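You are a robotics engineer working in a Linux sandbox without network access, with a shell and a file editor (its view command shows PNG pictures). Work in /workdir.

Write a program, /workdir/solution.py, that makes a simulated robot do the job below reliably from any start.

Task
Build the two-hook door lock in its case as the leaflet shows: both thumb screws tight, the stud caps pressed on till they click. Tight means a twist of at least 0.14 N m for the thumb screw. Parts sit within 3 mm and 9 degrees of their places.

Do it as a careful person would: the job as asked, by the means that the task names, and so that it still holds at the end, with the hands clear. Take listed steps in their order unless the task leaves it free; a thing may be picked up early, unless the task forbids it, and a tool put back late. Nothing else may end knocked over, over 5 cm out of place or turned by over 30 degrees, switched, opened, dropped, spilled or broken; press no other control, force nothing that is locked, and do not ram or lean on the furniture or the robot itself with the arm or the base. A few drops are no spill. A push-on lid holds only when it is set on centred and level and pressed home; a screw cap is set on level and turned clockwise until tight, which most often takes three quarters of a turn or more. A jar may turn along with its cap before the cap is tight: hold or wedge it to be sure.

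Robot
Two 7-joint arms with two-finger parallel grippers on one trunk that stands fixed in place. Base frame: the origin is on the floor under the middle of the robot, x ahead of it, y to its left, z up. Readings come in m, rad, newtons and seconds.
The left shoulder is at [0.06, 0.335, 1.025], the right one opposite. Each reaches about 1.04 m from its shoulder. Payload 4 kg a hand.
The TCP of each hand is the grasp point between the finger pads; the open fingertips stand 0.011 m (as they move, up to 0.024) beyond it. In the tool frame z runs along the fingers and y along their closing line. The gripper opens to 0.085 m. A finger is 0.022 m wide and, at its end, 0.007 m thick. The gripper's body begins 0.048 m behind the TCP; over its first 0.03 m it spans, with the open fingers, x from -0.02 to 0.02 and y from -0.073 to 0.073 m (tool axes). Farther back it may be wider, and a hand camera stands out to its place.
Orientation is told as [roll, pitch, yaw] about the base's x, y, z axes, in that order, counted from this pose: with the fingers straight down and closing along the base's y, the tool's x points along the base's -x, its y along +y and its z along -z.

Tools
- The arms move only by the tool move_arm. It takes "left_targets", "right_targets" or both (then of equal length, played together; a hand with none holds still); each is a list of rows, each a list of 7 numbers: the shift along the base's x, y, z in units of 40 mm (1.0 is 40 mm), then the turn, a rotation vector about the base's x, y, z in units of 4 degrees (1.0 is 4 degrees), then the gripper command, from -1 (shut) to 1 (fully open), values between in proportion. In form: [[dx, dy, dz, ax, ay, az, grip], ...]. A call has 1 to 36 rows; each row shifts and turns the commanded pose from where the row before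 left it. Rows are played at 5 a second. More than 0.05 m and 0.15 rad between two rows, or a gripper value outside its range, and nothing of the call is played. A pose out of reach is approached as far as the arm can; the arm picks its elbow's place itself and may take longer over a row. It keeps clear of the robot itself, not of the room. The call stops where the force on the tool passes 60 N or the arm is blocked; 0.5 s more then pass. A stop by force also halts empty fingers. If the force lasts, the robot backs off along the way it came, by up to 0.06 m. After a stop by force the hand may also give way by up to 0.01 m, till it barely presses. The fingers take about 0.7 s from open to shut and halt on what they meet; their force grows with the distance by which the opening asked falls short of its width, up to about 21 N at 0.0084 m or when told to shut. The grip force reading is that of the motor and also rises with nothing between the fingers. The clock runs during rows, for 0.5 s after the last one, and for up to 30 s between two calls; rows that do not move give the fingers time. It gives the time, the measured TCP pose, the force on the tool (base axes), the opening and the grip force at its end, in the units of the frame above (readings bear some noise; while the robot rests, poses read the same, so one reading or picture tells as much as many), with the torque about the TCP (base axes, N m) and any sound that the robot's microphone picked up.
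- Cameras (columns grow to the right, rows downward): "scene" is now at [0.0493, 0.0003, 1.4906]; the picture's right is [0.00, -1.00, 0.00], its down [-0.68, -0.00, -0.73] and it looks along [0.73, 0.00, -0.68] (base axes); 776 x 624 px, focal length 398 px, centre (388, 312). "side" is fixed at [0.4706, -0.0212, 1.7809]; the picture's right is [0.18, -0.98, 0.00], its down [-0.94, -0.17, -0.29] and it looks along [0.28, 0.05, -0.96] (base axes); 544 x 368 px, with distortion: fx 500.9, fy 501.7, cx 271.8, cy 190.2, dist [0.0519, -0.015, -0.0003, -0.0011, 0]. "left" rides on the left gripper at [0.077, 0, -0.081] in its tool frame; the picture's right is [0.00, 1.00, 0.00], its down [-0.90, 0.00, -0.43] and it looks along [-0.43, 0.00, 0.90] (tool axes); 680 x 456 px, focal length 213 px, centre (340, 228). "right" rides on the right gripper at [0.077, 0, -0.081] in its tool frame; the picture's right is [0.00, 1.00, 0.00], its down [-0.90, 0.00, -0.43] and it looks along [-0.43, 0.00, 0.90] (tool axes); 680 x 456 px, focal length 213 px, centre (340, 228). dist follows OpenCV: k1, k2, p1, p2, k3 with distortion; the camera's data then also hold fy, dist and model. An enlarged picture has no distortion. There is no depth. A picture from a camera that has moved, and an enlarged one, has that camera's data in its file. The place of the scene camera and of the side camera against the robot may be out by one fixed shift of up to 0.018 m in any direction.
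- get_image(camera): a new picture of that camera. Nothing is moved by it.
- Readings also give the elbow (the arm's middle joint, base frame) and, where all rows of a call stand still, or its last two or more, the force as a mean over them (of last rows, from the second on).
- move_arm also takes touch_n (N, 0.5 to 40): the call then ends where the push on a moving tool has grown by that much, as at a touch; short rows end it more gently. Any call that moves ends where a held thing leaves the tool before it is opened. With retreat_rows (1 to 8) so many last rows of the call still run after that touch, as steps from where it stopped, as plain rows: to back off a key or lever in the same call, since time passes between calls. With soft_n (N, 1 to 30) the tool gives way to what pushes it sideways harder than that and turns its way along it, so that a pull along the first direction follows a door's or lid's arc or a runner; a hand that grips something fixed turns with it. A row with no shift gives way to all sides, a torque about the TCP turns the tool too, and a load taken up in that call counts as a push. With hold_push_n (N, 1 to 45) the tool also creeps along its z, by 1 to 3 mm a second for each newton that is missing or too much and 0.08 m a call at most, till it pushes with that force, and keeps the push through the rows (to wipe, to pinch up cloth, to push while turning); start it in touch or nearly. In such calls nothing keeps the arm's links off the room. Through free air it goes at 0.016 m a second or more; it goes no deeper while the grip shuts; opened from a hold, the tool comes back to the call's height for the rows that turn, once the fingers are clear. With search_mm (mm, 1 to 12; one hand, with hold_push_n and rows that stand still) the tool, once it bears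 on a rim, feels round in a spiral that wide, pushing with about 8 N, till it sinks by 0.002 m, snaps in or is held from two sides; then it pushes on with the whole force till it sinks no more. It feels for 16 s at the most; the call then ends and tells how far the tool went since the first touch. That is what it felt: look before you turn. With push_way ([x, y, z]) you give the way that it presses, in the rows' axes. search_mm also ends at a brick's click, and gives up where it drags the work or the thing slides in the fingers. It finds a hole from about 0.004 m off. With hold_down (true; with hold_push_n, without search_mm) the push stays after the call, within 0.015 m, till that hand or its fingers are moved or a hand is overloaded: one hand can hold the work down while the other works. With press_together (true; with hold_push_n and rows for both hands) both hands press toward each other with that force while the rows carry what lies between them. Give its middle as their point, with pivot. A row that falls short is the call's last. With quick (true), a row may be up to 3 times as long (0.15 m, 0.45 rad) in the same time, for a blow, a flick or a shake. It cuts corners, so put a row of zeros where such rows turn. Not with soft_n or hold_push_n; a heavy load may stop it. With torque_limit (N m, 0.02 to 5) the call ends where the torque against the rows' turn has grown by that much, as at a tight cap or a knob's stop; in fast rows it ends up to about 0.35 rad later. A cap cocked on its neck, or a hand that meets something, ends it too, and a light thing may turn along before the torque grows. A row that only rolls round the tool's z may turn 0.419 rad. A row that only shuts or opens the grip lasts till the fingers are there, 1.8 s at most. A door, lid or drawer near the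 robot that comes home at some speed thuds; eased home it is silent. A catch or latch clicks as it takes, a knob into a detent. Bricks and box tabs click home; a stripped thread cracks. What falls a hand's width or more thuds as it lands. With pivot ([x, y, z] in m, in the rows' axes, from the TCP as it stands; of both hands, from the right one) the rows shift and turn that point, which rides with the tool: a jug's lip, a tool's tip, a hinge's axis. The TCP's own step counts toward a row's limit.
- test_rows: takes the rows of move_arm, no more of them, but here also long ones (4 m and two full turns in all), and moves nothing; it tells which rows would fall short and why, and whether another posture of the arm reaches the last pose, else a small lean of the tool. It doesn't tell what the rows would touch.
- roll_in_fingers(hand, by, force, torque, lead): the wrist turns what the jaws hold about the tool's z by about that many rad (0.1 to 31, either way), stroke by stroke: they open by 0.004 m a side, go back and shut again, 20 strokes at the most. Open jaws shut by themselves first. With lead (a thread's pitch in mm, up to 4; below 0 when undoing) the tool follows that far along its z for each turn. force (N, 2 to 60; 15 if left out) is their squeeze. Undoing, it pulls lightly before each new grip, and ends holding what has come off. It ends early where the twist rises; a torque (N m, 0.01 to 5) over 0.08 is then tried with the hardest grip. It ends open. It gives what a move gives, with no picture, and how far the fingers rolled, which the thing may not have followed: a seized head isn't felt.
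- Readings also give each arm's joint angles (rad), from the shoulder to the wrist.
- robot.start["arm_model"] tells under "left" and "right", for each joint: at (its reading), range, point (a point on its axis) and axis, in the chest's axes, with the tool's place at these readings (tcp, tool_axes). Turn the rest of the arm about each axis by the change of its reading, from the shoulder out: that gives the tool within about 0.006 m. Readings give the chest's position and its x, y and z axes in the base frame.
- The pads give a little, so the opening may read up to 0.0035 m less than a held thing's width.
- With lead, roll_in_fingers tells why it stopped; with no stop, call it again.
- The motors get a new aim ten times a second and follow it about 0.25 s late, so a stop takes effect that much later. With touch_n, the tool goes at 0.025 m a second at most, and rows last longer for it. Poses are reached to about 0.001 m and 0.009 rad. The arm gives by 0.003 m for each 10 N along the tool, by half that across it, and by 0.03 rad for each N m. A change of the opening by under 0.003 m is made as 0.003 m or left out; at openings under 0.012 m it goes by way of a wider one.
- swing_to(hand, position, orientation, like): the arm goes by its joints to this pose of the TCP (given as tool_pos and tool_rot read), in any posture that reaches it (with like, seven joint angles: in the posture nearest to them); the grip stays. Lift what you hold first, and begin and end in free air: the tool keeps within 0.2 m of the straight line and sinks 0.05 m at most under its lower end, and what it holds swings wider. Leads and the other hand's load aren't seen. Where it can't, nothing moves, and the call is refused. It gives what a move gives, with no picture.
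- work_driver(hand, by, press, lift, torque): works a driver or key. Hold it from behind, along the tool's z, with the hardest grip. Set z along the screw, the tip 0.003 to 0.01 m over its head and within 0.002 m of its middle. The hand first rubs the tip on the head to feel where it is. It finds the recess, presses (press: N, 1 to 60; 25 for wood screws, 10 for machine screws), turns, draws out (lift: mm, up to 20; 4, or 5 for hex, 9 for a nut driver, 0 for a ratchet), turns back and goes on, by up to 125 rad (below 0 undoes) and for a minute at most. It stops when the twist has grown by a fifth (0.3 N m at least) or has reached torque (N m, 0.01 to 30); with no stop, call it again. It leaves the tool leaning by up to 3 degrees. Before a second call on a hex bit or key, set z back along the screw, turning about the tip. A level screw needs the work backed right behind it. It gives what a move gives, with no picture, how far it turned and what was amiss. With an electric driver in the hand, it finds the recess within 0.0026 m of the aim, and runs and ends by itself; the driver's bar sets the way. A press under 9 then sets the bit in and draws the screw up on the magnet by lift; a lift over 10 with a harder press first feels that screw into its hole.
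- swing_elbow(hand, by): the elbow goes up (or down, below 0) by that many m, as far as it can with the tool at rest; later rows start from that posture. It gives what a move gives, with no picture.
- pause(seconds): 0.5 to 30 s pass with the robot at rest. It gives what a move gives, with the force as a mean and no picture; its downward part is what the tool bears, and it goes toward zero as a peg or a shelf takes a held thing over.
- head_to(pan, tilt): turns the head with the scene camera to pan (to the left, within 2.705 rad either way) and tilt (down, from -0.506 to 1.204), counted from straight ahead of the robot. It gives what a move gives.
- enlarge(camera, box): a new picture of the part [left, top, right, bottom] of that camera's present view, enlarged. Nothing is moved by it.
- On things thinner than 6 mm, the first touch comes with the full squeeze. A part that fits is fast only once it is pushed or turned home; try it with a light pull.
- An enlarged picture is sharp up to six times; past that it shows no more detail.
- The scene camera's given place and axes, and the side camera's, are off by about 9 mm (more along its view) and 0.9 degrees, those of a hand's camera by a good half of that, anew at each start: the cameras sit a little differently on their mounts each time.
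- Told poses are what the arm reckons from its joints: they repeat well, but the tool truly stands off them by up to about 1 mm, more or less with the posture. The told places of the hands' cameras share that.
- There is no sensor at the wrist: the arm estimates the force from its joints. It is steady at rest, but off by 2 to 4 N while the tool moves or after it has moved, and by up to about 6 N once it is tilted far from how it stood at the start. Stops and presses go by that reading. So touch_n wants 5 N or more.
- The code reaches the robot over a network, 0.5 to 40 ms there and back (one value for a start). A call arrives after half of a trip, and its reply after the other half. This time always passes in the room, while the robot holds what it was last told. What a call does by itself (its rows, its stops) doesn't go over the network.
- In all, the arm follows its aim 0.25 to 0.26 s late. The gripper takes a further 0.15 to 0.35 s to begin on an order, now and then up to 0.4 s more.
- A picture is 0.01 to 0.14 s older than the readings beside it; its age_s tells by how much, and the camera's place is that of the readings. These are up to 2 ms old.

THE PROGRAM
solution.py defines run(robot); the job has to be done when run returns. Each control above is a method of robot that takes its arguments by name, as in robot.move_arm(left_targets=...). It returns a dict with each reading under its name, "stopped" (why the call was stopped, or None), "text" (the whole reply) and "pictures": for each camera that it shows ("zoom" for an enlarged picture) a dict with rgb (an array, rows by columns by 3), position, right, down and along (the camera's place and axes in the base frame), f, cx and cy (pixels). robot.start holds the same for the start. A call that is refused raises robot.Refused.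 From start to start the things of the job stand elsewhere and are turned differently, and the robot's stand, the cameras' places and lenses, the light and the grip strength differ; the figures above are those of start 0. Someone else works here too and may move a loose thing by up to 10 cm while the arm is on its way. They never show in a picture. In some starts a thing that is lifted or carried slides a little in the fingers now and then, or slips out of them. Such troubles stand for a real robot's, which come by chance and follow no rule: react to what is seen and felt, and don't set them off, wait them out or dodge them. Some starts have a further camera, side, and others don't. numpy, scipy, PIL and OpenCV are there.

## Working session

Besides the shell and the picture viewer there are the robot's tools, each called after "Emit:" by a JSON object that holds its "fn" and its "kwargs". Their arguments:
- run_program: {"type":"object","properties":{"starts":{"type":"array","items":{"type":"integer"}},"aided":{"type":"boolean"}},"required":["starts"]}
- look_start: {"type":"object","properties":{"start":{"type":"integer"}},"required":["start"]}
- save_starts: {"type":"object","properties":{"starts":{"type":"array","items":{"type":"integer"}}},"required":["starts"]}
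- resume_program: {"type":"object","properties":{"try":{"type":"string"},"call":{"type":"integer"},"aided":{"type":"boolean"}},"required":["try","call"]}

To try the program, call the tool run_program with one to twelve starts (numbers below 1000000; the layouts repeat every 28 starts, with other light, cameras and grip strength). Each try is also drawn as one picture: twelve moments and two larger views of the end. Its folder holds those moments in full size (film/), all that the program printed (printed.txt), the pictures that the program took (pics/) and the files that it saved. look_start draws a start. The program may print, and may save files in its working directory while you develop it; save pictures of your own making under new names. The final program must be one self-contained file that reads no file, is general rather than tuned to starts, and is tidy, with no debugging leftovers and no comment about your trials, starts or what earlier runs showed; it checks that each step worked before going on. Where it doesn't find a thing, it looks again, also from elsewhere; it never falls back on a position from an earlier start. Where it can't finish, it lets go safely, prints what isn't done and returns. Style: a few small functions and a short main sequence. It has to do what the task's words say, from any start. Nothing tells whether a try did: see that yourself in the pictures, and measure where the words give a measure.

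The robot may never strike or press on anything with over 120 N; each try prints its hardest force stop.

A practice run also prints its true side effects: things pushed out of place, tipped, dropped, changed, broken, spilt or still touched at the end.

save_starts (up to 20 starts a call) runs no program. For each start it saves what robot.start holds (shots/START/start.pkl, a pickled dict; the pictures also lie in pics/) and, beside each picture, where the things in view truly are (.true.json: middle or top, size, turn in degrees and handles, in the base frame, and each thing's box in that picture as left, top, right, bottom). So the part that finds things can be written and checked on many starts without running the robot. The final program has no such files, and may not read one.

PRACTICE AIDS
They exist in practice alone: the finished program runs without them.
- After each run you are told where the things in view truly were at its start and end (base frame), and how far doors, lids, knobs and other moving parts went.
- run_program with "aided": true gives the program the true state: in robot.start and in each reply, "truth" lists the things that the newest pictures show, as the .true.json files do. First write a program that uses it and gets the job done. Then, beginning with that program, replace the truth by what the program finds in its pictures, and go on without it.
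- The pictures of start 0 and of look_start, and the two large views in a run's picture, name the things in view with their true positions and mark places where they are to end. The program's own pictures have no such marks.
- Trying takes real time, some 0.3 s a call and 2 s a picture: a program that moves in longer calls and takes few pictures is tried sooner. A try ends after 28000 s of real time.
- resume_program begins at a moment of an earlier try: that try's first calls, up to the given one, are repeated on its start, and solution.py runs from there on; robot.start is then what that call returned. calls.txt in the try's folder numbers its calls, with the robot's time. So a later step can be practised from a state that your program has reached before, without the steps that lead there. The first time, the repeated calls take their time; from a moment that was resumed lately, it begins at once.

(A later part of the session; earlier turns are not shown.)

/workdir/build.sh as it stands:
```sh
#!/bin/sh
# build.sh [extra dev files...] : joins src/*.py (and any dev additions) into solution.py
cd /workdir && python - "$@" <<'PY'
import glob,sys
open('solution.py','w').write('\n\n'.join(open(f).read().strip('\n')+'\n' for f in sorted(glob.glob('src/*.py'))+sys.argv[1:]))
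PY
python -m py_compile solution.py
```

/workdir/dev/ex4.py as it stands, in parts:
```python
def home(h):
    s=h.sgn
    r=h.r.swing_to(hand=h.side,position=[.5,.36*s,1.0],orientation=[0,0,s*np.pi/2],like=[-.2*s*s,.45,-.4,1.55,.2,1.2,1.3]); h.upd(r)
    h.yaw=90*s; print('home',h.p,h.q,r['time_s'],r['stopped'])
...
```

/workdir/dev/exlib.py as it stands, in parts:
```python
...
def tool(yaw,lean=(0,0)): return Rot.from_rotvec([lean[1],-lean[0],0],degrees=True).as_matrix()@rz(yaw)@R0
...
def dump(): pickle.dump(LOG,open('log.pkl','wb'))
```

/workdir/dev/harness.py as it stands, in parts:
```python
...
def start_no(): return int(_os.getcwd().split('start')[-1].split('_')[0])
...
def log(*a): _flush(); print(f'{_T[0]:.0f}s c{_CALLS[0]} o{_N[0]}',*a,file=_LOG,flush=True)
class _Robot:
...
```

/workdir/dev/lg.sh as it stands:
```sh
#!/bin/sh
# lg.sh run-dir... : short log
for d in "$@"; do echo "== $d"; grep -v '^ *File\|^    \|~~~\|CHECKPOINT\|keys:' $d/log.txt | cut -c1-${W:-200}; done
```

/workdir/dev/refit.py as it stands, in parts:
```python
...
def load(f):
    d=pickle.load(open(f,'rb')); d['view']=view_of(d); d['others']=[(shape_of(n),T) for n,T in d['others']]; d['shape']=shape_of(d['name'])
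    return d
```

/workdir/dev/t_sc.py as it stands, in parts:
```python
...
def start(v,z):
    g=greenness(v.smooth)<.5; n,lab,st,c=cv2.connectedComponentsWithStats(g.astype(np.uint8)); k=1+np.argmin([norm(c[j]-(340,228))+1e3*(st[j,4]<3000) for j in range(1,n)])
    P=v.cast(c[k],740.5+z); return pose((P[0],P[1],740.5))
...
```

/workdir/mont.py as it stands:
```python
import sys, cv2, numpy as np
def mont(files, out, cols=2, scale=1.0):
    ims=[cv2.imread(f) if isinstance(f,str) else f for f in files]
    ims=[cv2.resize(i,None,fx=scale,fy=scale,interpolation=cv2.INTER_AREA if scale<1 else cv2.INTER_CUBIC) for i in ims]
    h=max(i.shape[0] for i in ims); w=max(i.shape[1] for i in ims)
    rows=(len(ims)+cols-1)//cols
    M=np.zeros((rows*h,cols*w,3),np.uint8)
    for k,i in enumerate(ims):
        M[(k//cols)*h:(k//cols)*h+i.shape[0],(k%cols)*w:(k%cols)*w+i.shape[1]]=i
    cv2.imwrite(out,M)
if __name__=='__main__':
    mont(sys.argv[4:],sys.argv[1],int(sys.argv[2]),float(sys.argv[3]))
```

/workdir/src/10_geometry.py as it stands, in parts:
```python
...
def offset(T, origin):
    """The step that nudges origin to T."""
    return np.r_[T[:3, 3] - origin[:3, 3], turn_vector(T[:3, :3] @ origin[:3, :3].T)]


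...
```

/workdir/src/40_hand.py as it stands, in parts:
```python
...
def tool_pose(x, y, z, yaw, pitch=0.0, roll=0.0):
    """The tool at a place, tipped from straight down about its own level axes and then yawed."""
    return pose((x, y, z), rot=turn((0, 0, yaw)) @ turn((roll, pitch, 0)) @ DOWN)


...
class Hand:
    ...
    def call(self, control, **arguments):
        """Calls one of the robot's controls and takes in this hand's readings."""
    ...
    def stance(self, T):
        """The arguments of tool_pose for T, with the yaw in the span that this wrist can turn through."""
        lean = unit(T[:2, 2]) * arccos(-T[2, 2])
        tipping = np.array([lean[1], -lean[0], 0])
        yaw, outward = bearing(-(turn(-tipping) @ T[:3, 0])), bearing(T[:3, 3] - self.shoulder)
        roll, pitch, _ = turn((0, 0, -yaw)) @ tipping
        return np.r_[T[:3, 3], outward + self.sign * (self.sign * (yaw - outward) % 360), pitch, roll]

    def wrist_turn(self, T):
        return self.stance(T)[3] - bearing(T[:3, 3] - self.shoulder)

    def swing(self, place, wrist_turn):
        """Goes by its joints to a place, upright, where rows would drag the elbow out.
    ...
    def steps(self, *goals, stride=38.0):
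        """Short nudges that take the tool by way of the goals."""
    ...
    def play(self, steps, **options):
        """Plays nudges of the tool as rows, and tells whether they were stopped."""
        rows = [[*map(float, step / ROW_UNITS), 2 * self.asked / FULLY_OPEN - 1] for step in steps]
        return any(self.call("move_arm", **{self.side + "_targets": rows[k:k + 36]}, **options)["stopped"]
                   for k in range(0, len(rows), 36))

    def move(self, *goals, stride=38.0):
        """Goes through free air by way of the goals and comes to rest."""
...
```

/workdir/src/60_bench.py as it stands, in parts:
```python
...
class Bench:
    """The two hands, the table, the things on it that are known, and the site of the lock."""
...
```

View /workdir/tmp/m.png

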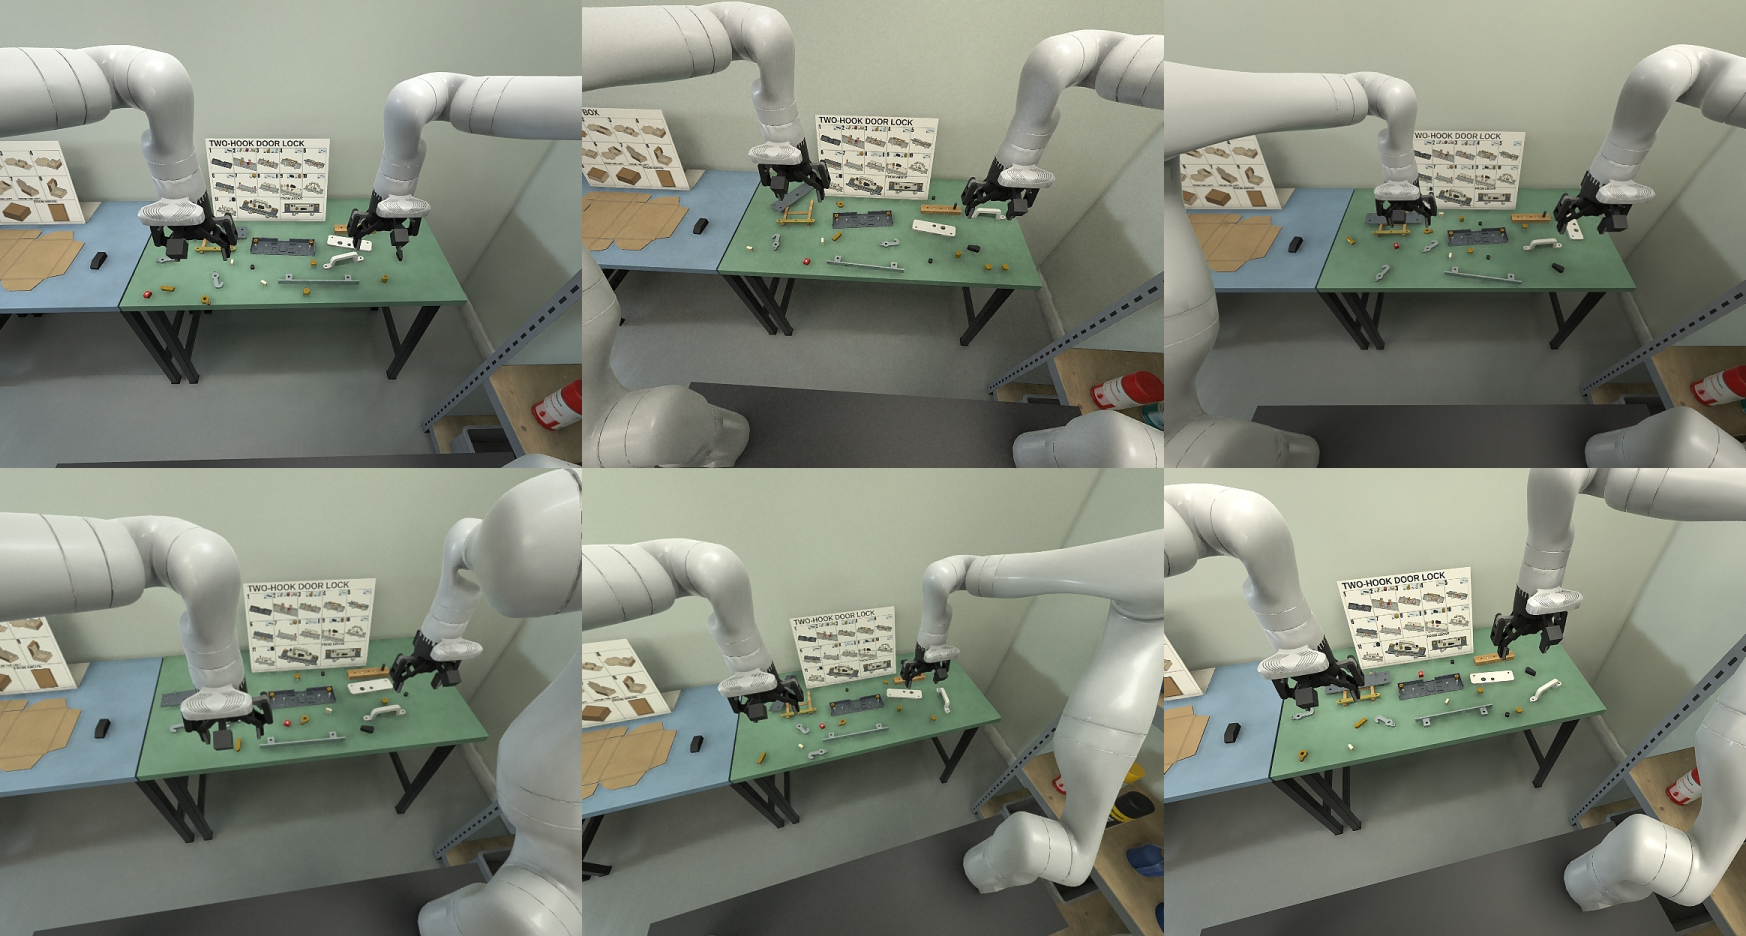

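```bash
cd /workdir; python - <<'E'
import pickle,numpy as np
feet={0:(423,428),3:(990-582,390),1:(1556-1164,392),2:(434,857-468),8:(972-582,810-468),4:(1566-1164,822-468)}
corner={0:(467,301),3:(1041-582,287),1:(1636-1164,288),2:(489,738-468),8:(1001-582,716-468),4:(1606-1164,708-468)}
for k,(u,v) in feet.items():
    p=pickle.load(open(f'shots/{k}/start.pkl','rb'))['pictures']['scene']
    def cast(u,v,z):
        d=np.array(p['along'])+np.array(p['right'])*(u/.75-p['cx'])/p['f']+np.array(p['down'])*(v/.75-p['cy'])/p['f']
        o=np.array(p['position']); return (o+d*(z-o[2])/d[2]).round(3)
    print(k,cast(u,v,0),'table corner',cast(*corner[k],.74))
E
python mont.py tmp/m.png 4 0.55 shots/5/pics/*scene.png shots/6/pics/*scene.png shots/7/pics/*scene.png shots/9/pics/*scene.png shots/10/pics/*scene.png shots/11/pics/*scene.png shots/12/pics/*scene.png shots/13/pics/*scene.png
```

```text
0 [ 0.421 -0.568  0.   ] table corner [ 0.563 -0.521  0.74 ]
3 [ 0.324 -0.539  0.   ] table corner [ 0.47 -0.48  0.74]
1 [ 0.309 -0.498  0.   ] table corner [ 0.461 -0.578  0.74 ]
2 [ 0.28  -0.697  0.   ] table corner [ 0.442 -0.656  0.74 ]
8 [ 0.331 -0.717  0.   ] table corner [ 0.481 -0.675  0.74 ]
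4 [ 0.344 -0.656  0.   ] table corner [ 0.491 -0.631  0.74 ]
```

View /workdir/tmp/m.png

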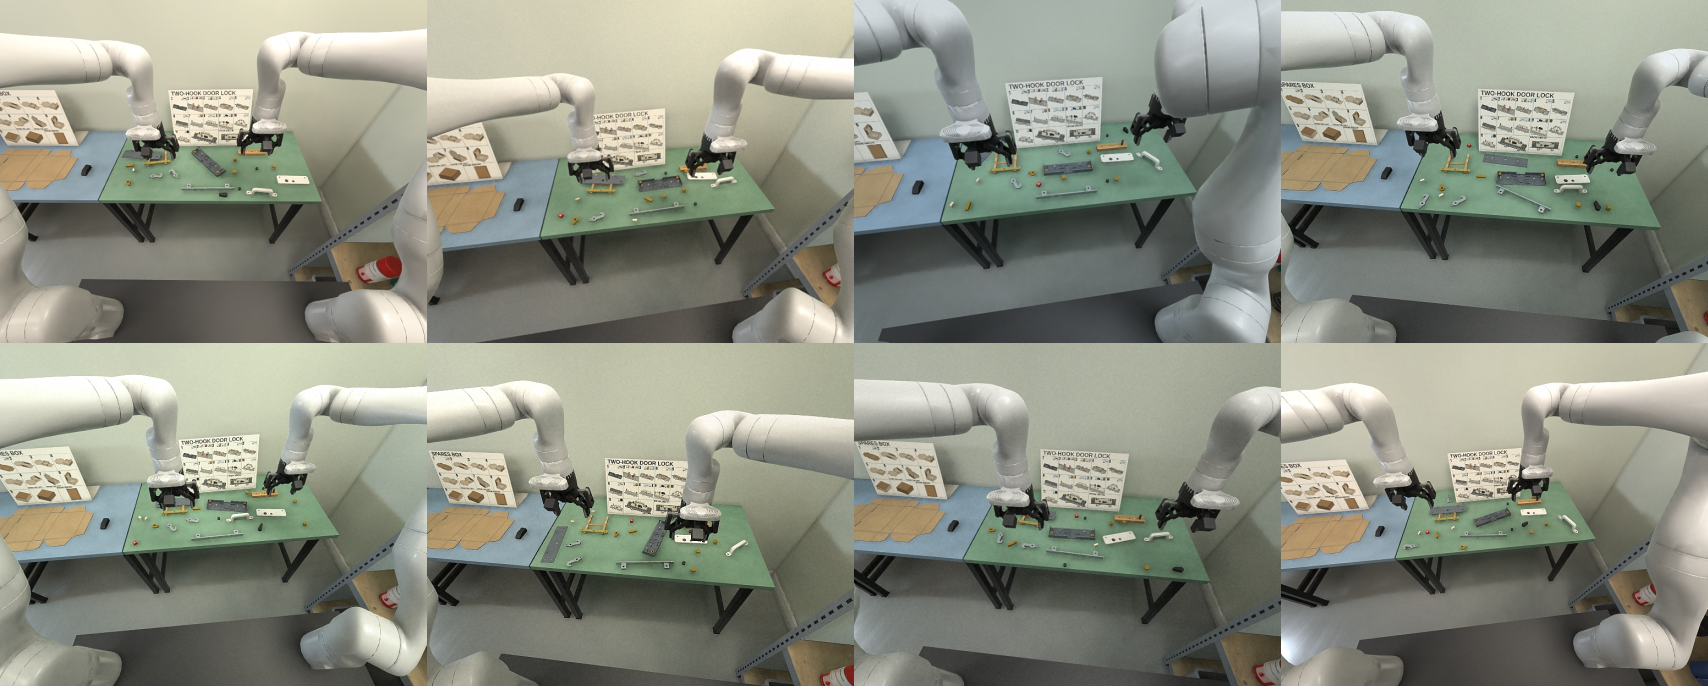

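```bash
cd /workdir
cat > dev/exp5.py <<'E'
def run(robot):
    r=_Robot(robot); b=Bench(r); L,H=b.hands
    for hand in b.hands: hand.swing(hand.home[:3, 3], hand.wrist_turn(hand.home))
    rec=[]
    def rep(tag):
        R=_R[0]; rec.append((tag,H.tool.copy(),H.joints.copy(),np.array(R['right_elbow'])))
        log(tag,H.stance(H.tool).round(1),H.joints.round(),np.array(R['right_elbow'])*1000)
    rep('home')
    def go(*s):
        st=H.steps(tool_pose(*s))
        for k in range(0,len(st),3): H.play(st[k:k+3]); rep('row')
    def up():
        t=H.tool.copy(); R=H.call('swing_elbow',hand='right',by=.3); rep('UP'); log('   moved',offset(H.tool,t).round(1),R['text'][:0],R['stopped'])
    P=[(600,-200,900,-180),(680,-50,860,-250)][start_no()%2]
    H.move(tool_pose(*P)); rep('there'); up()
    for p,q in ((0,45),(0,-45),(35,0),(-45,0)):
        try:
            go(*P,p,q); up(); go(*P,0,0); up()
        except Trouble as e: log('T',e)
    for dy in (40,-40):
        go(*P[:3],P[3]+dy); up(); go(*P); up()
    H.move(tool_pose(500,-450,900,P[3])); rep('side'); up()
    H.move(tool_pose(700,50,900,P[3])); rep('side'); up()
    _pk.dump(rec,open('rec.pkl','wb'))
E
./build.sh dev/harness.py dev/exp5.py
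```

```text
(no output)
```

Emit:
{"fn": "run_program", "kwargs": {"starts": [8,13]}}

```text
start 8: the program ran to its end; ended at 68 s after 44 calls; force stops 0; side effects: none; picture: runs/021_start8/film.png
truly, at the start (base frame, m): lock case middle [0.688, -0.133, 0.754], turned -91.0 degrees; lock hook middle [0.501, 0.045, 0.748], turned 176.0 degrees; guide block middle [0.544, 0.1, 0.748], turned -140.0 degrees; lock hook middle [0.63, 0.093, 0.748], turned -61.0 degrees; guide block middle [0.733, 0.261, 0.748], turned 51.0 degrees; drive hub middle [0.616, -0.059, 0.748], turned 36.0 degrees; strike plunger middle [0.535, 0.236, 0.745], turned 64.0 degrees; detent block middle [0.617, 0.018, 0.747], turned -62.0 degrees; drive bar middle [0.704, 0.099, 0.753], turned -90.0 degrees; faceplate middle [0.558, -0.102, 0.749], turned -92.0 degrees; lock cover middle [0.847, 0.161, 0.76], turned -20.0 degrees; square spindle middle [0.785, -0.455, 0.765], turned -90.0 degrees; backplate middle [0.702, -0.35, 0.744], turned 71.0 degrees; key cylinder middle [0.622, -0.298, 0.751], turned 63.0 degrees; thumb lever middle [0.904, -0.427, 0.748], turned -112.0 degrees; pull handle middle [0.625, -0.497, 0.761], turned 172.0 degrees
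truly, at the end (base frame, m): lock case middle [0.688, -0.133, 0.754], turned -91.0 degrees; lock hook middle [0.501, 0.045, 0.748], turned 176.0 degrees; guide block middle [0.544, 0.1, 0.748], turned -140.0 degrees; lock hook middle [0.63, 0.093, 0.748], turned -61.0 degrees; guide block middle [0.733, 0.261, 0.748], turned 51.0 degrees; drive hub middle [0.616, -0.059, 0.748], turned 36.0 degrees; strike plunger middle [0.535, 0.236, 0.745], turned 64.0 degrees; detent block middle [0.617, 0.018, 0.747], turned -62.0 degrees; drive bar middle [0.704, 0.099, 0.753], turned -90.0 degrees; faceplate middle [0.558, -0.102, 0.749], turned -92.0 degrees; lock cover middle [0.847, 0.161, 0.76], turned -20.0 degrees; square spindle middle [0.785, -0.455, 0.765], turned -90.0 degrees; backplate middle [0.702, -0.35, 0.744], turned 71.0 degrees; key cylinder middle [0.622, -0.298, 0.751], turned 63.0 degrees; thumb lever middle [0.904, -0.427, 0.748], turned -112.0 degrees; pull handle middle [0.625, -0.497, 0.761], turned 172.0 degrees

start 13: the program ran to its end; ended at 69 s after 47 calls; force stops 0; side effects: none; picture: runs/021_start13/film.png
truly, at the start (base frame, m): lock case middle [0.688, -0.06, 0.754], turned 109.0 degrees; lock hook middle [0.881, 0.208, 0.748], turned -90.0 degrees; guide block middle [0.628, 0.163, 0.748], turned -43.0 degrees; lock hook middle [0.533, 0.375, 0.748], turned 168.0 degrees; guide block middle [0.612, 0.342, 0.748], turned -18.0 degrees; drive hub middle [0.502, 0.103, 0.748], turned -179.0 degrees; strike plunger middle [0.594, 0.25, 0.745], turned -79.0 degrees; detent block middle [0.616, 0.302, 0.747], turned 25.0 degrees; drive bar middle [0.698, 0.205, 0.753], turned -90.0 degrees; faceplate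 middle [0.569, -0.002, 0.749], turned -95.0 degrees; lock cover middle [0.775, 0.205, 0.764], turned -90.0 degrees; square spindle middle [0.785, -0.355, 0.765], turned -90.0 degrees; backplate middle [0.699, -0.311, 0.744], turned -93.0 degrees; key cylinder middle [0.595, -0.357, 0.751], turned 159.0 degrees; thumb lever middle [0.612, -0.24, 0.748], turned -65.0 degrees; pull handle middle [0.588, -0.477, 0.761], turned -156.0 degrees
truly, at the end (base frame, m): lock case middle [0.688, -0.06, 0.754], turned 109.0 degrees; lock hook middle [0.881, 0.208, 0.748], turned -90.0 degrees; guide block middle [0.628, 0.163, 0.748], turned -43.0 degrees; lock hook middle [0.533, 0.375, 0.748], turned 168.0 degrees; guide block middle [0.612, 0.342, 0.748], turned -18.0 degrees; drive hub middle [0.502, 0.103, 0.748], turned -179.0 degrees; strike plunger middle [0.594, 0.25, 0.745], turned -79.0 degrees; detent block middle [0.616, 0.302, 0.747], turned 25.0 degrees; drive bar middle [0.698, 0.205, 0.753], turned -90.0 degrees; faceplate middle [0.569, -0.002, 0.749], turned -95.0 degrees; lock cover middle [0.775, 0.205, 0.764], turned -90.0 degrees; square spindle middle [0.785, -0.355, 0.765], turned -90.0 degrees; backplate middle [0.699, -0.311, 0.744], turned -93.0 degrees; key cylinder middle [0.595, -0.357, 0.751], turned 159.0 degrees; thumb lever middle [0.612, -0.24, 0.748], turned -65.0 degrees; pull handle middle [0.588, -0.477, 0.761], turned -156.0 degrees
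```

```bash
cd /workdir; W=190 dev/lg.sh runs/021_start8 runs/021_start13 | grep -v ELBOW
```

```text
== runs/021_start8
15s c2 o0 home [ 499.9 -450.1  999.4 -179.9    0.     0. ] [-29.  24. -20.  87.   9.  71.   8.] [ 204.  -416.9 1410.9]
18s c3 o0 there [ 599.8 -198.9  901.1 -180.3   -0.1    0.1] [  3.  42. -19.  74.  14.  66. -24.] [ 340.  -320.1 1339.2]
19s c4 o0   text: swing_elbow right hand out of reach, approached as far as the arm can: row 1
19s c4 o0 UP [ 599.7 -199.1  900.9 -180.3   -0.1    0.1] [  8.  41.  -9.  75.   7.  65. -19.] [ 332.1 -294.9 1344. ]
19s c4 o0    moved [-0.1 -0.2 -0.2  0.   0.   0. ]  None
20s c5 o0 row [ 600.2 -200.3  900.9 -180.    -0.1   22.3] [ 25.  47.   0.  67.  21.  77. -31.] [ 341.  -207.1 1313.1]
22s c6 o0 row [ 599.8 -200.9  899.9 -179.8    0.1   44.9] [ 36.  58.   8.  57.  31.  91. -37.] [ 351. -125. 1250.]
22s c7 o0   text: swing_elbow right hand out of reach, approached as far as the arm can: row 1
22s c7 o0 UP [ 599.9 -200.8  900.  -180.     0.2   44.9] [ 36.  58.   8.  57.  31.  91. -37.] [ 350.  -125.1 1249.8]
22s c7 o0    moved [ 0.1  0.1  0.1  0.  -0.1 -0.1]  None
24s c8 o0 row [ 600.6 -201.2  900.2 -179.7   -0.2   22.5] [ 25.  47.   1.  67.  21.  77. -30.] [ 340.9 -205.9 1313. ]
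25s c9 o0 row [ 600.5 -199.2  899.8 -179.6   -0.2    0.1] [  9.  41.  -9.  75.   6.  65. -18.] [ 332.9 -294.  1342.9]
26s c10 o0   text: swing_elbow right hand out of reach, approached as far as the arm can: row 1
26s c10 o0 UP [ 600.7 -200.1  900.1 -179.7    0.     0. ] [  9.  41.  -9.  75.   6.  65. -18.] [ 331.9 -293.9 1343.9]
26s c10 o0    moved [ 0.2 -0.9  0.3  0.1 -0.2 -0.1]  None
27s c11 o0 row [ 599.8 -199.9  900.2 -179.8    0.2  -22.3] [-10.  42. -21.  81. -10.  58.   0.] [ 334.  -386.9 1340. ]
28s c12 o0 row [ 599.7 -200.   899.7 -179.8    0.   -45. ] [-27.  51. -33.  82. -24.  58.  18.] [ 345.9 -483.9 1291.8]
30s c13 o0   text: swing_elbow right hand out of reach, approached as far as the arm can: row 1
30s c13 o0 UP [ 599.7 -200.1  900.4 -179.7    0.1  -45. ] [-11.  46.  -3.  83. -46.  68.  34.] [ 357.2 -394.  1315.8]
30s c13 o0    moved [ 0.  -0.1  0.7  0.  -0.1  0. ]  None
31s c14 o0 row [ 600.2 -199.6  899.9 -180.1    0.   -22.6] [  5.  40.   7.  81. -31.  63.  15.] [ 330.  -312.1 1347. ]
32s c15 o0 row [ 600.4 -201.6  899.7 -180.3    0.    -0.2] [ 23.  41.  18.  76. -13.  65.  -4.] [ 317.  -227.9 1341.9]
33s c16 o0   text: swing_elbow right hand out of reach, approached as far as the arm can: row 1
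33s c16 o0 UP [ 599.7 -200.1  900.  -180.2    0.1   -0.1] [ 23.  41.  18.  76. -13.  65.  -4.] [ 315.9 -227.1 1343.1]
33s c16 o0    moved [-0.7  1.5  0.3 -0.1 -0.1  0.1]  None
34s c17 o0 row [ 600.1 -200.2  899.5 -180.2   21.2   -0.2] [ 32.  30.  23. 101. -13.  30.  -5.] [ 245.3 -219.8 1385.9]
35s c18 o0 row [ 600.  -200.2  899.8 -180.    35.    -0. ] [ 39.  28.  26. 116. -12.   5.  -8.] [ 221.  -210.1 1393.9]
38s c19 o0   text: swing_elbow right hand out of reach, approached as far as the arm can: row 1
38s c19 o0 UP [ 599.9 -200.   899.6 -180.    34.9    0.1] [ 28.  27.  12. 115.  47.   8. -65.] [ 231.9 -243.9 1398.9]
38s c19 o0    moved [-0.1  0.2 -0.2 -0.1  0.1 -0.1]  None
40s c20 o0 row [ 600.4 -199.8  900.5 -180.    14.2   -0.1] [  0.  35. -24.  92.  26.  45. -36.] [ 298.  -335.1 1372. ]
40s c21 o0 row [ 600.3 -200.1  899.5 -180.1   -0.1   -0.2] [ -1.  43. -27.  74.  19.  67. -27.] [ 346.9 -340.  1331.9]
42s c22 o0   text: swing_elbow right hand out of reach, approached as far as the arm can: row 1
42s c22 o0 UP [ 600.3 -200.   900.  -180.1   -0.1   -0.1] [  3.  42. -18.  75.  13.  65. -23.] [ 340.1 -318.9 1338.9]
42s c22 o0    moved [ 0.   0.1  0.5 -0.1  0.   0. ]  None
43s c23 o0 row [ 600.9 -199.9  900.3 -180.2  -22.3    0.1] [  8.  60. -11.  40.   4. 102. -15.] [ 421.  -286.2 1237. ]
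44s c24 o0   text: move_arm right hand out of reach, approached as far as the arm can: row 2 (row 2: joint 6 at its end (1 is at the shoulder); short by 0.018 m and 0.122 rad)
44s c24 o0 row [ 596.1 -200.8  899.5 -180.2  -30.6   -0.1] [  8.  69. -11.  24.   3. 117. -15.] [ 449.2 -278.1 1178.1]
44s c25 o0   text: swing_elbow right hand out of reach, approached as far as the arm can: row 1
44s c25 o0 UP [ 596.  -200.7  899.3 -180.2  -30.6   -0.1] [  8.  69. -11.  24.   3. 117. -15.] [ 449.2 -278.  1176.9]
44s c25 o0    moved [-0.1  0.1 -0.2  0.   0.   0. ]  None
46s c26 o0 row [ 598.7 -200.8  898.8 -180.2  -12.3    0.4] [  9.  50.  -8.  58.   3.  84. -15.] [ 378.1 -287.  1296.8]
46s c27 o0 row [ 599.6 -199.8  900.3 -179.9   -0.1    0.3] [ 10.  41.  -8.  75.   6.  65. -17.] [ 331.  -289.8 1344.1]
47s c28 o0   text: swing_elbow right hand out of reach, approached as far as the arm can: row 1
47s c28 o0 UP [ 600.1 -200.   900.8 -179.9   -0.1    0.3] [ 10.  41.  -8.  75.   6.  65. -17.] [ 331.  -289.8 1344.1]
47s c28 o0    moved [ 0.5 -0.2  0.5  0.   0.   0. ]  None
48s c29 o0 row [ 600.1 -200.4  899.1 -159.7    0.1    0. ] [  6.  41. -12.  75.   9.  65.   0.] [ 334.9 -303.9 1342.9]
50s c30 o0 row [ 600.1 -200.7  899.  -139.9    0.2    0.1] [  4.  42. -17.  75.  13.  65.  17.] [ 338.  -316.1 1339.8]
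51s c31 o0   text: swing_elbow right hand out of reach, approached as far as the arm can: row 1
51s c31 o0 UP [ 600.1 -200.5  899.3 -140.1    0.1    0.1] [11. 40. -4. 76.  3. 64. 25.] [ 328.1 -282.  1346.1]
51s c31 o0    moved [ 0.   0.2  0.3 -0.1  0.1 -0.2]  None
52s c32 o0 row [ 600.1 -199.9  900.1 -159.9    0.2   -0. ] [14. 40.  1. 76. -1. 64.  7.] [ 325.  -270.1 1345.9]
53s c33 o0 row [ 599.9 -199.2  899.7 -180.     0.2   -0.2] [ 17.  40.   6.  76.  -4.  64. -10.] [ 322.1 -257.  1346. ]
54s c34 o0   text: swing_elbow right hand out of reach, approached as far as the arm can: row 1
54s c34 o0 UP [ 600.  -199.3  899.7 -179.9    0.2   -0.2] [ 17.  40.   6.  76.  -4.  64. -10.] [ 322.1 -257.  1346. ]
54s c34 o0    moved [ 0.1 -0.1  0.   0.  -0.   0.1]  None
55s c35 o0 row [ 600.4 -199.6  900.  -199.9    0.2   -0.3] [ 19.  40.  11.  76.  -8.  64. -28.] [ 319.1 -245.1 1346.1]
56s c36 o0 row [ 600.5 -200.5  900.3 -220.1   -0.1    0.1] [ 22.  41.  16.  76. -11.  65. -45.] [ 318.2 -232.  1342.9]
57s c37 o0   text: swing_elbow right hand out of reach, approached as far as the arm can: row 1
57s c37 o0 UP [ 600.6 -200.3  900.3 -220.    -0.2    0.1] [ 22.  41.  16.  76. -11.  65. -45.] [ 318.  -232.1 1342. ]
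57s c37 o0    moved [0.1 0.2 0.  0.1 0.1 0.1]  None
58s c38 o0 row [ 600.8 -200.1  900.  -199.9   -0.2   -0.2] [ 19.  40.  10.  76.  -8.  65. -28.] [ 321.  -245.9 1343.9]
59s c39 o0 row [ 600.  -200.   900.3 -179.8   -0.1   -0.1] [ 16.  40.   5.  76.  -4.  65. -10.] [ 323.  -259.  1345.9]
60s c40 o0   text: swing_elbow right hand out of reach, approached as far as the arm can: row 1
60s c40 o0 UP [ 599.8 -199.8  900.3 -179.9   -0.1   -0.2] [ 16.  40.   6.  76.  -4.  65. -10.] [ 323.  -259.  1345.9]
60s c40 o0    moved [-0.2  0.2  0.   0.1  0.  -0.1]  None
62s c41 o0 side [ 500.  -450.6  899.8 -179.9   -0.1   -0.1] [-10.  29.   8.  97.  -5.  54.  20.] [ 257.9 -372.1 1394. ]
63s c42 o0   text: swing_elbow right hand out of reach, approached as far as the arm can: row 1
63s c42 o0 UP [ 500.  -450.4  899.6 -179.9   -0.1   -0.1] [-10.  29.   8.  97.  -5.  54.  20.] [ 257.9 -371.1 1393.9]
63s c42 o0    moved [ 0.   0.2 -0.2  0.   0.   0. ]  None
67s c43 o0 side [ 663.5   29.3  899.7 -180.     0.3   -0. ] [ 32.  67.   6.  20.  -6.  93. -30.] [ 391.9 -131.  1190. ]
68s c44 o0   text: swing_elbow right hand out of reach, approached as far as the arm can: row 1
68s c44 o0 UP [ 663.5   29.2  899.9 -180.     0.3   -0. ] [ 32.  67.   6.  20.  -6.  93. -30.] [ 391.9 -131.  1190. ]
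68s c44 o0    moved [ 0.  -0.1  0.2  0.   0.   0. ]  None
== runs/021_start13
15s c2 o0 home [ 500.3 -450.3 1000.  -179.9   -0.1   -0. ] [-29.  24. -20.  86.   8.  71.   8.] [ 205.1 -416.1 1410. ]
18s c3 o0 there [ 679.   -50.1  859.1 -250.1    0.1   -0.1] [ 24.  62.  -2.  39.   2.  80. -95.] [ 401.  -186.2 1225. ]
19s c4 o0   text: swing_elbow right hand out of reach, approached as far as the arm can: row 1
19s c4 o0 UP [ 678.9  -50.   859.2 -250.1    0.1   -0.2] [ 24.  61.  -2.  39.   2.  79. -95.] [ 400.1 -185.9 1226. ]
19s c4 o0    moved [-0.1  0.1  0.1  0.  -0.1  0. ]  None
20s c5 o0 row [ 621.7  -76.   862.2 -250.2    0.    18.8] [ 23.  73.  -2.  17.   0. 110. -94.] [ 431.1 -175.9 1150. ]
22s c6 o0   text: move_arm right hand out of reach, approached as far as the arm can: row 2 (row 2: joint 6 at its end (1 is at the shoulder); short by 0.008 m and 0.035 rad)
22s c6 o0 row [ 574.5  -96.4  859.9 -250.1    0.    29.5] [ 23.  74.  -2.  19.  -0. 117. -94.] [ 432.8 -176.9 1144.1]
22s c7 o0   text: move_arm right hand out of reach, approached as far as the arm can: row 1 (row 1: joint 6 at its end (1 is at the shoulder); short by 0.016 m and 0.087 rad)
22s c7 o0 row [ 567.8  -99.6  859.5 -250.1   -0.1   31.1] [ 23.  74.  -2.  20.  -0. 117. -94.] [ 433.  -177.9 1145. ]
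23s c8 o0   text: swing_elbow right hand out of reach, approached as far as the arm can: row 1
23s c8 o0 UP [ 567.8  -99.5  859.3 -250.1    0.    31.1] [ 23.  74.  -2.  20.  -0. 117. -94.] [ 434.  -176.9 1144. ]
23s c8 o0    moved [ 0.   0.1 -0.2 -0.1 -0.   0. ]  None
24s c9 o0 row [ 634.3  -69.9  859.3 -250.1    0.1   12.7] [ 24.  67.  -1.  29.   1.  97. -94.] [ 416.1 -181.1 1192.1]
25s c10 o0 row [ 679.3  -50.4  860.  -250.1   -0.     0.4] [ 24.  62.  -1.  37.   1.  81. -95.] [ 402.1 -184.1 1221.1]
26s c11 o0   text: swing_elbow right hand out of reach, approached as far as the arm can: row 1
26s c11 o0 UP [ 679.3  -50.3  860.5 -250.1   -0.     0.2] [ 24.  62.  -1.  38.   1.  81. -95.] [ 402.  -185.  1223.1]
26s c11 o0    moved [ 0.   0.1  0.5  0.1 -0.2  0. ]  None
27s c12 o0 row [ 679.8  -50.1  859.7 -249.8    0.2  -19.6] [ 25.  47.  -0.  74.   3.  40. -97.] [ 341.  -204.8 1311.9]
28s c13 o0 row [ 679.7  -49.2  859.  -249.6    0.2  -38.9] [  30.   42.    6.   97.    4.    2. -100.] [ 307.1 -194.8 1338. ]
29s c14 o0 row [ 680.7  -50.1  859.2 -249.7    0.2  -45.2] [  32.   42.    9.  103.    3.  -10. -101.] [ 302.9 -183.  1335. ]
30s c15 o0   text: swing_elbow right hand out of reach, approached as far as the arm can: row 1
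30s c15 o0 UP [ 680.2  -49.8  858.9 -249.7    0.2  -45.2] [  32.   42.    9.  103.    3.  -10. -101.] [ 303.  -182.1 1335.1]
30s c15 o0    moved [-0.5  0.3 -0.3  0.   0.   0. ]  None
31s c16 o0 row [ 679.9  -49.3  859.5 -249.9    0.1  -25.8] [  25.   44.   -1.   82.    7.   28. -100.] [ 329.  -212.  1325.9]
32s c17 o0 row [ 680.3  -49.5  860.5 -249.9    0.1   -6.7] [ 23.  55.  -3.  53.   4.  65. -96.] [ 380.1 -198.1 1264.2]
33s c18 o0 row [ 680.4  -50.   860.1 -250.2    0.1   -0.1] [ 23.  62.  -3.  38.   3.  80. -95.] [ 401.9 -188.1 1224. ]
34s c19 o0   text: swing_elbow right hand out of reach, approached as far as the arm can: row 1
34s c19 o0 UP [ 680.3  -49.8  860.  -250.2   -0.    -0.2] [ 23.  62.  -3.  38.   3.  80. -95.] [ 401.9 -188.1 1224. ]
34s c19 o0    moved [-0.1  0.2 -0.1  0.1 -0.   0. ]  None
35s c20 o0 row [ 680.2  -49.2  860.6 -250.1   20.9    0. ] [  35.   67.    7.   31.   14.   87. -103.] [ 380.1 -112.9 1191.1]
36s c21 o0 row [ 679.4  -49.5  859.7 -249.8   35.1    0.4] [  41.   74.   14.   22.   20.   95. -105.] [ 368.9  -69.9 1141.1]
37s c22 o0   text: swing_elbow right hand out of reach, approached as far as the arm can: row 1
37s c22 o0 UP [ 679.8  -49.8  860.1 -249.8   35.1    0.4] [  41.   74.   14.   22.   20.   95. -105.] [ 370.   -70.  1140.9]
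37s c22 o0    moved [ 0.4 -0.3  0.4  0.   0.   0. ]  None
38s c23 o0 row [ 679.   -48.7  859.7 -249.9   13.9    0.3] [  32.   65.    4.   34.   10.   85. -101.] [ 386.9 -136.1 1204.7]
40s c24 o0 row [ 679.   -49.2  859.2 -250.2    0.     0. ] [ 24.  62.  -2.  39.   2.  80. -95.] [ 401.8 -187.  1224. ]
41s c25 o0   text: swing_elbow right hand out of reach, approached as far as the arm can: row 1
41s c25 o0 UP [ 679.1  -48.6  859.4 -250.2    0.     0. ] [ 24.  62.  -2.  38.   2.  80. -95.] [ 402.1 -185.7 1223.9]
41s c25 o0    moved [0.1 0.6 0.2 0.  0.  0. ]  None
42s c26 o0 row [ 678.9  -47.9  860.  -249.9  -22.5   -0.2] [ 10.  64. -13.  40. -11.  78. -84.] [ 431.1 -266.9 1213. ]
44s c27 o0 row [ 679.9  -50.1  860.3 -249.9  -44.9   -0. ] [  0.  72. -23.  35. -22.  84. -75.] [ 459.9 -334.  1155.9]
45s c28 o0   text: swing_elbow right hand out of reach, approached as far as the arm can: row 1
45s c28 o0 UP [ 680.2  -50.9  860.9 -249.9  -44.9   -0. ] [  1.  72. -20.  35. -25.  85. -74.] [ 459.1 -329.  1157.9]
45s c28 o0    moved [ 0.3 -0.8  0.6  0.   0.   0. ]  None
46s c29 o0 row [ 680.7  -50.7  860.8 -249.9  -22.5    0. ] [ 11.  64. -10.  39. -14.  80. -83.] [ 430.  -261.1 1213.1]
47s c30 o0 row [ 680.2  -50.1  860.3 -250.    -0.4   -0.1] [ 25.  62.   2.  39.  -2.  80. -93.] [ 399. -181. 1225.]
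48s c31 o0   text: swing_elbow right hand out of reach, approached as far as the arm can: row 1
48s c31 o0 UP [ 680.3  -50.3  860.3 -250.    -0.4   -0.1] [ 25.  62.   2.  39.  -2.  80. -93.] [ 399.1 -182.  1225.1]
48s c31 o0    moved [ 0.1 -0.2  0.   0.   0.   0. ]  None
49s c32 o0 row [ 679.9  -49.6  859.9 -229.9   -0.     0.2] [ 24.  62.  -1.  38.   1.  80. -75.] [ 402.  -185.2 1222.1]
50s c33 o0 row [ 679.6  -50.1  859.2 -210.     0.3    0. ] [ 23.  62.  -5.  39.   4.  79. -56.] [ 403.2 -190.  1224.9]
51s c34 o0   text: swing_elbow right hand out of reach, approached as far as the arm can: row 1
51s c34 o0 UP [ 679.6  -49.9  859.8 -210.1    0.4    0. ] [ 23.  62.  -5.  39.   4.  79. -56.] [ 401.9 -190.  1226. ]
51s c34 o0    moved [ 0.   0.2  0.6 -0.1 -0.1 -0.1]  None
52s c35 o0 row [ 680.   -49.5  860.2 -230.1    0.1    0. ] [ 24.  62.  -1.  38.   1.  80. -75.] [ 400.9 -184.1 1223.9]
54s c36 o0 row [ 680.4  -50.   859.8 -249.8    0.     0. ] [ 25.  62.   3.  38.  -2.  80. -93.] [ 397.8 -179.  1223.8]
54s c37 o0   text: swing_elbow right hand out of reach, approached as far as the arm can: row 1
54s c37 o0 UP [ 680.4  -49.9  860.1 -249.7   -0.    -0.1] [ 25.  62.   3.  38.  -2.  80. -93.] [ 397.8 -179.  1223.8]
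54s c37 o0    moved [ 0.   0.1  0.3  0.  -0.1  0.1]  None
55s c38 o0 row [ 680.4  -49.2  860.7 -270.2    0.    -0.1] [  26.   62.    6.   38.   -6.   80. -112.] [ 395.1 -172.  1223.9]
57s c39 o0 row [ 680.5  -49.4  860.6 -290.2    0.    -0.1] [  27.   62.   10.   38.   -9.   80. -131.] [ 393.  -165.9 1223. ]
58s c40 o0   text: swing_elbow right hand out of reach, approached as far as the arm can: row 1
58s c40 o0 UP [ 680.4  -49.9  860.3 -290.2    0.     0. ] [  27.   62.   10.   38.   -9.   80. -131.] [ 393.  -165.9 1223. ]
58s c40 o0    moved [-0.1 -0.5 -0.3  0.   0.1  0. ]  None
59s c41 o0 row [ 679.6  -49.9  859.7 -270.     0.1   -0. ] [  26.   62.    6.   38.   -6.   80. -112.] [ 394.9 -171.8 1224.1]
60s c42 o0 row [ 679.6  -50.3  860.2 -250.1    0.1    0.1] [ 25.  62.   3.  38.  -3.  80. -93.] [ 398.  -177.  1223.9]
60s c43 o0   text: swing_elbow right hand out of reach, approached as far as the arm can: row 1
60s c43 o0 UP [ 679.2  -49.9  860.4 -250.2    0.1    0.1] [ 25.  62.   3.  38.  -3.  80. -93.] [ 397.  -176.9 1224.1]
60s c43 o0    moved [-0.4  0.4  0.2 -0.1  0.  -0.1]  None
64s c44 o0 side [ 500.2 -449.   899.7 -249.6    0.     0. ] [-14.  29.   3.  97.  -1.  54. -53.] [ 254.8 -383.  1393.9]
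65s c45 o0   text: swing_elbow right hand out of reach, approached as far as the arm can: row 1
65s c45 o0 UP [ 500.1 -449.   899.6 -249.6    0.     0. ] [-14.  29.   3.  97.  -1.  54. -53.] [ 254.9 -382.1 1394. ]
65s c45 o0    moved [-0.1  0.  -0.1  0.   0.   0. ]  None
69s c46 o0 side [ 664.    28.4  899.6 -250.2    0.     0. ] [  31.   67.    5.   18.   -4.   94. -100.] [ 395.  -133.1 1185.1]
69s c47 o0   text: swing_elbow right hand out of reach, approached as far as the arm can: row 1
69s c47 o0 UP [ 664.    28.3  899.6 -250.2    0.     0. ] [  31.   67.    5.   18.   -4.   94. -100.] [ 395.  -133.1 1185.1]
69s c47 o0    moved [ 0.  -0.1  0.   0.   0.   0. ]  None
```

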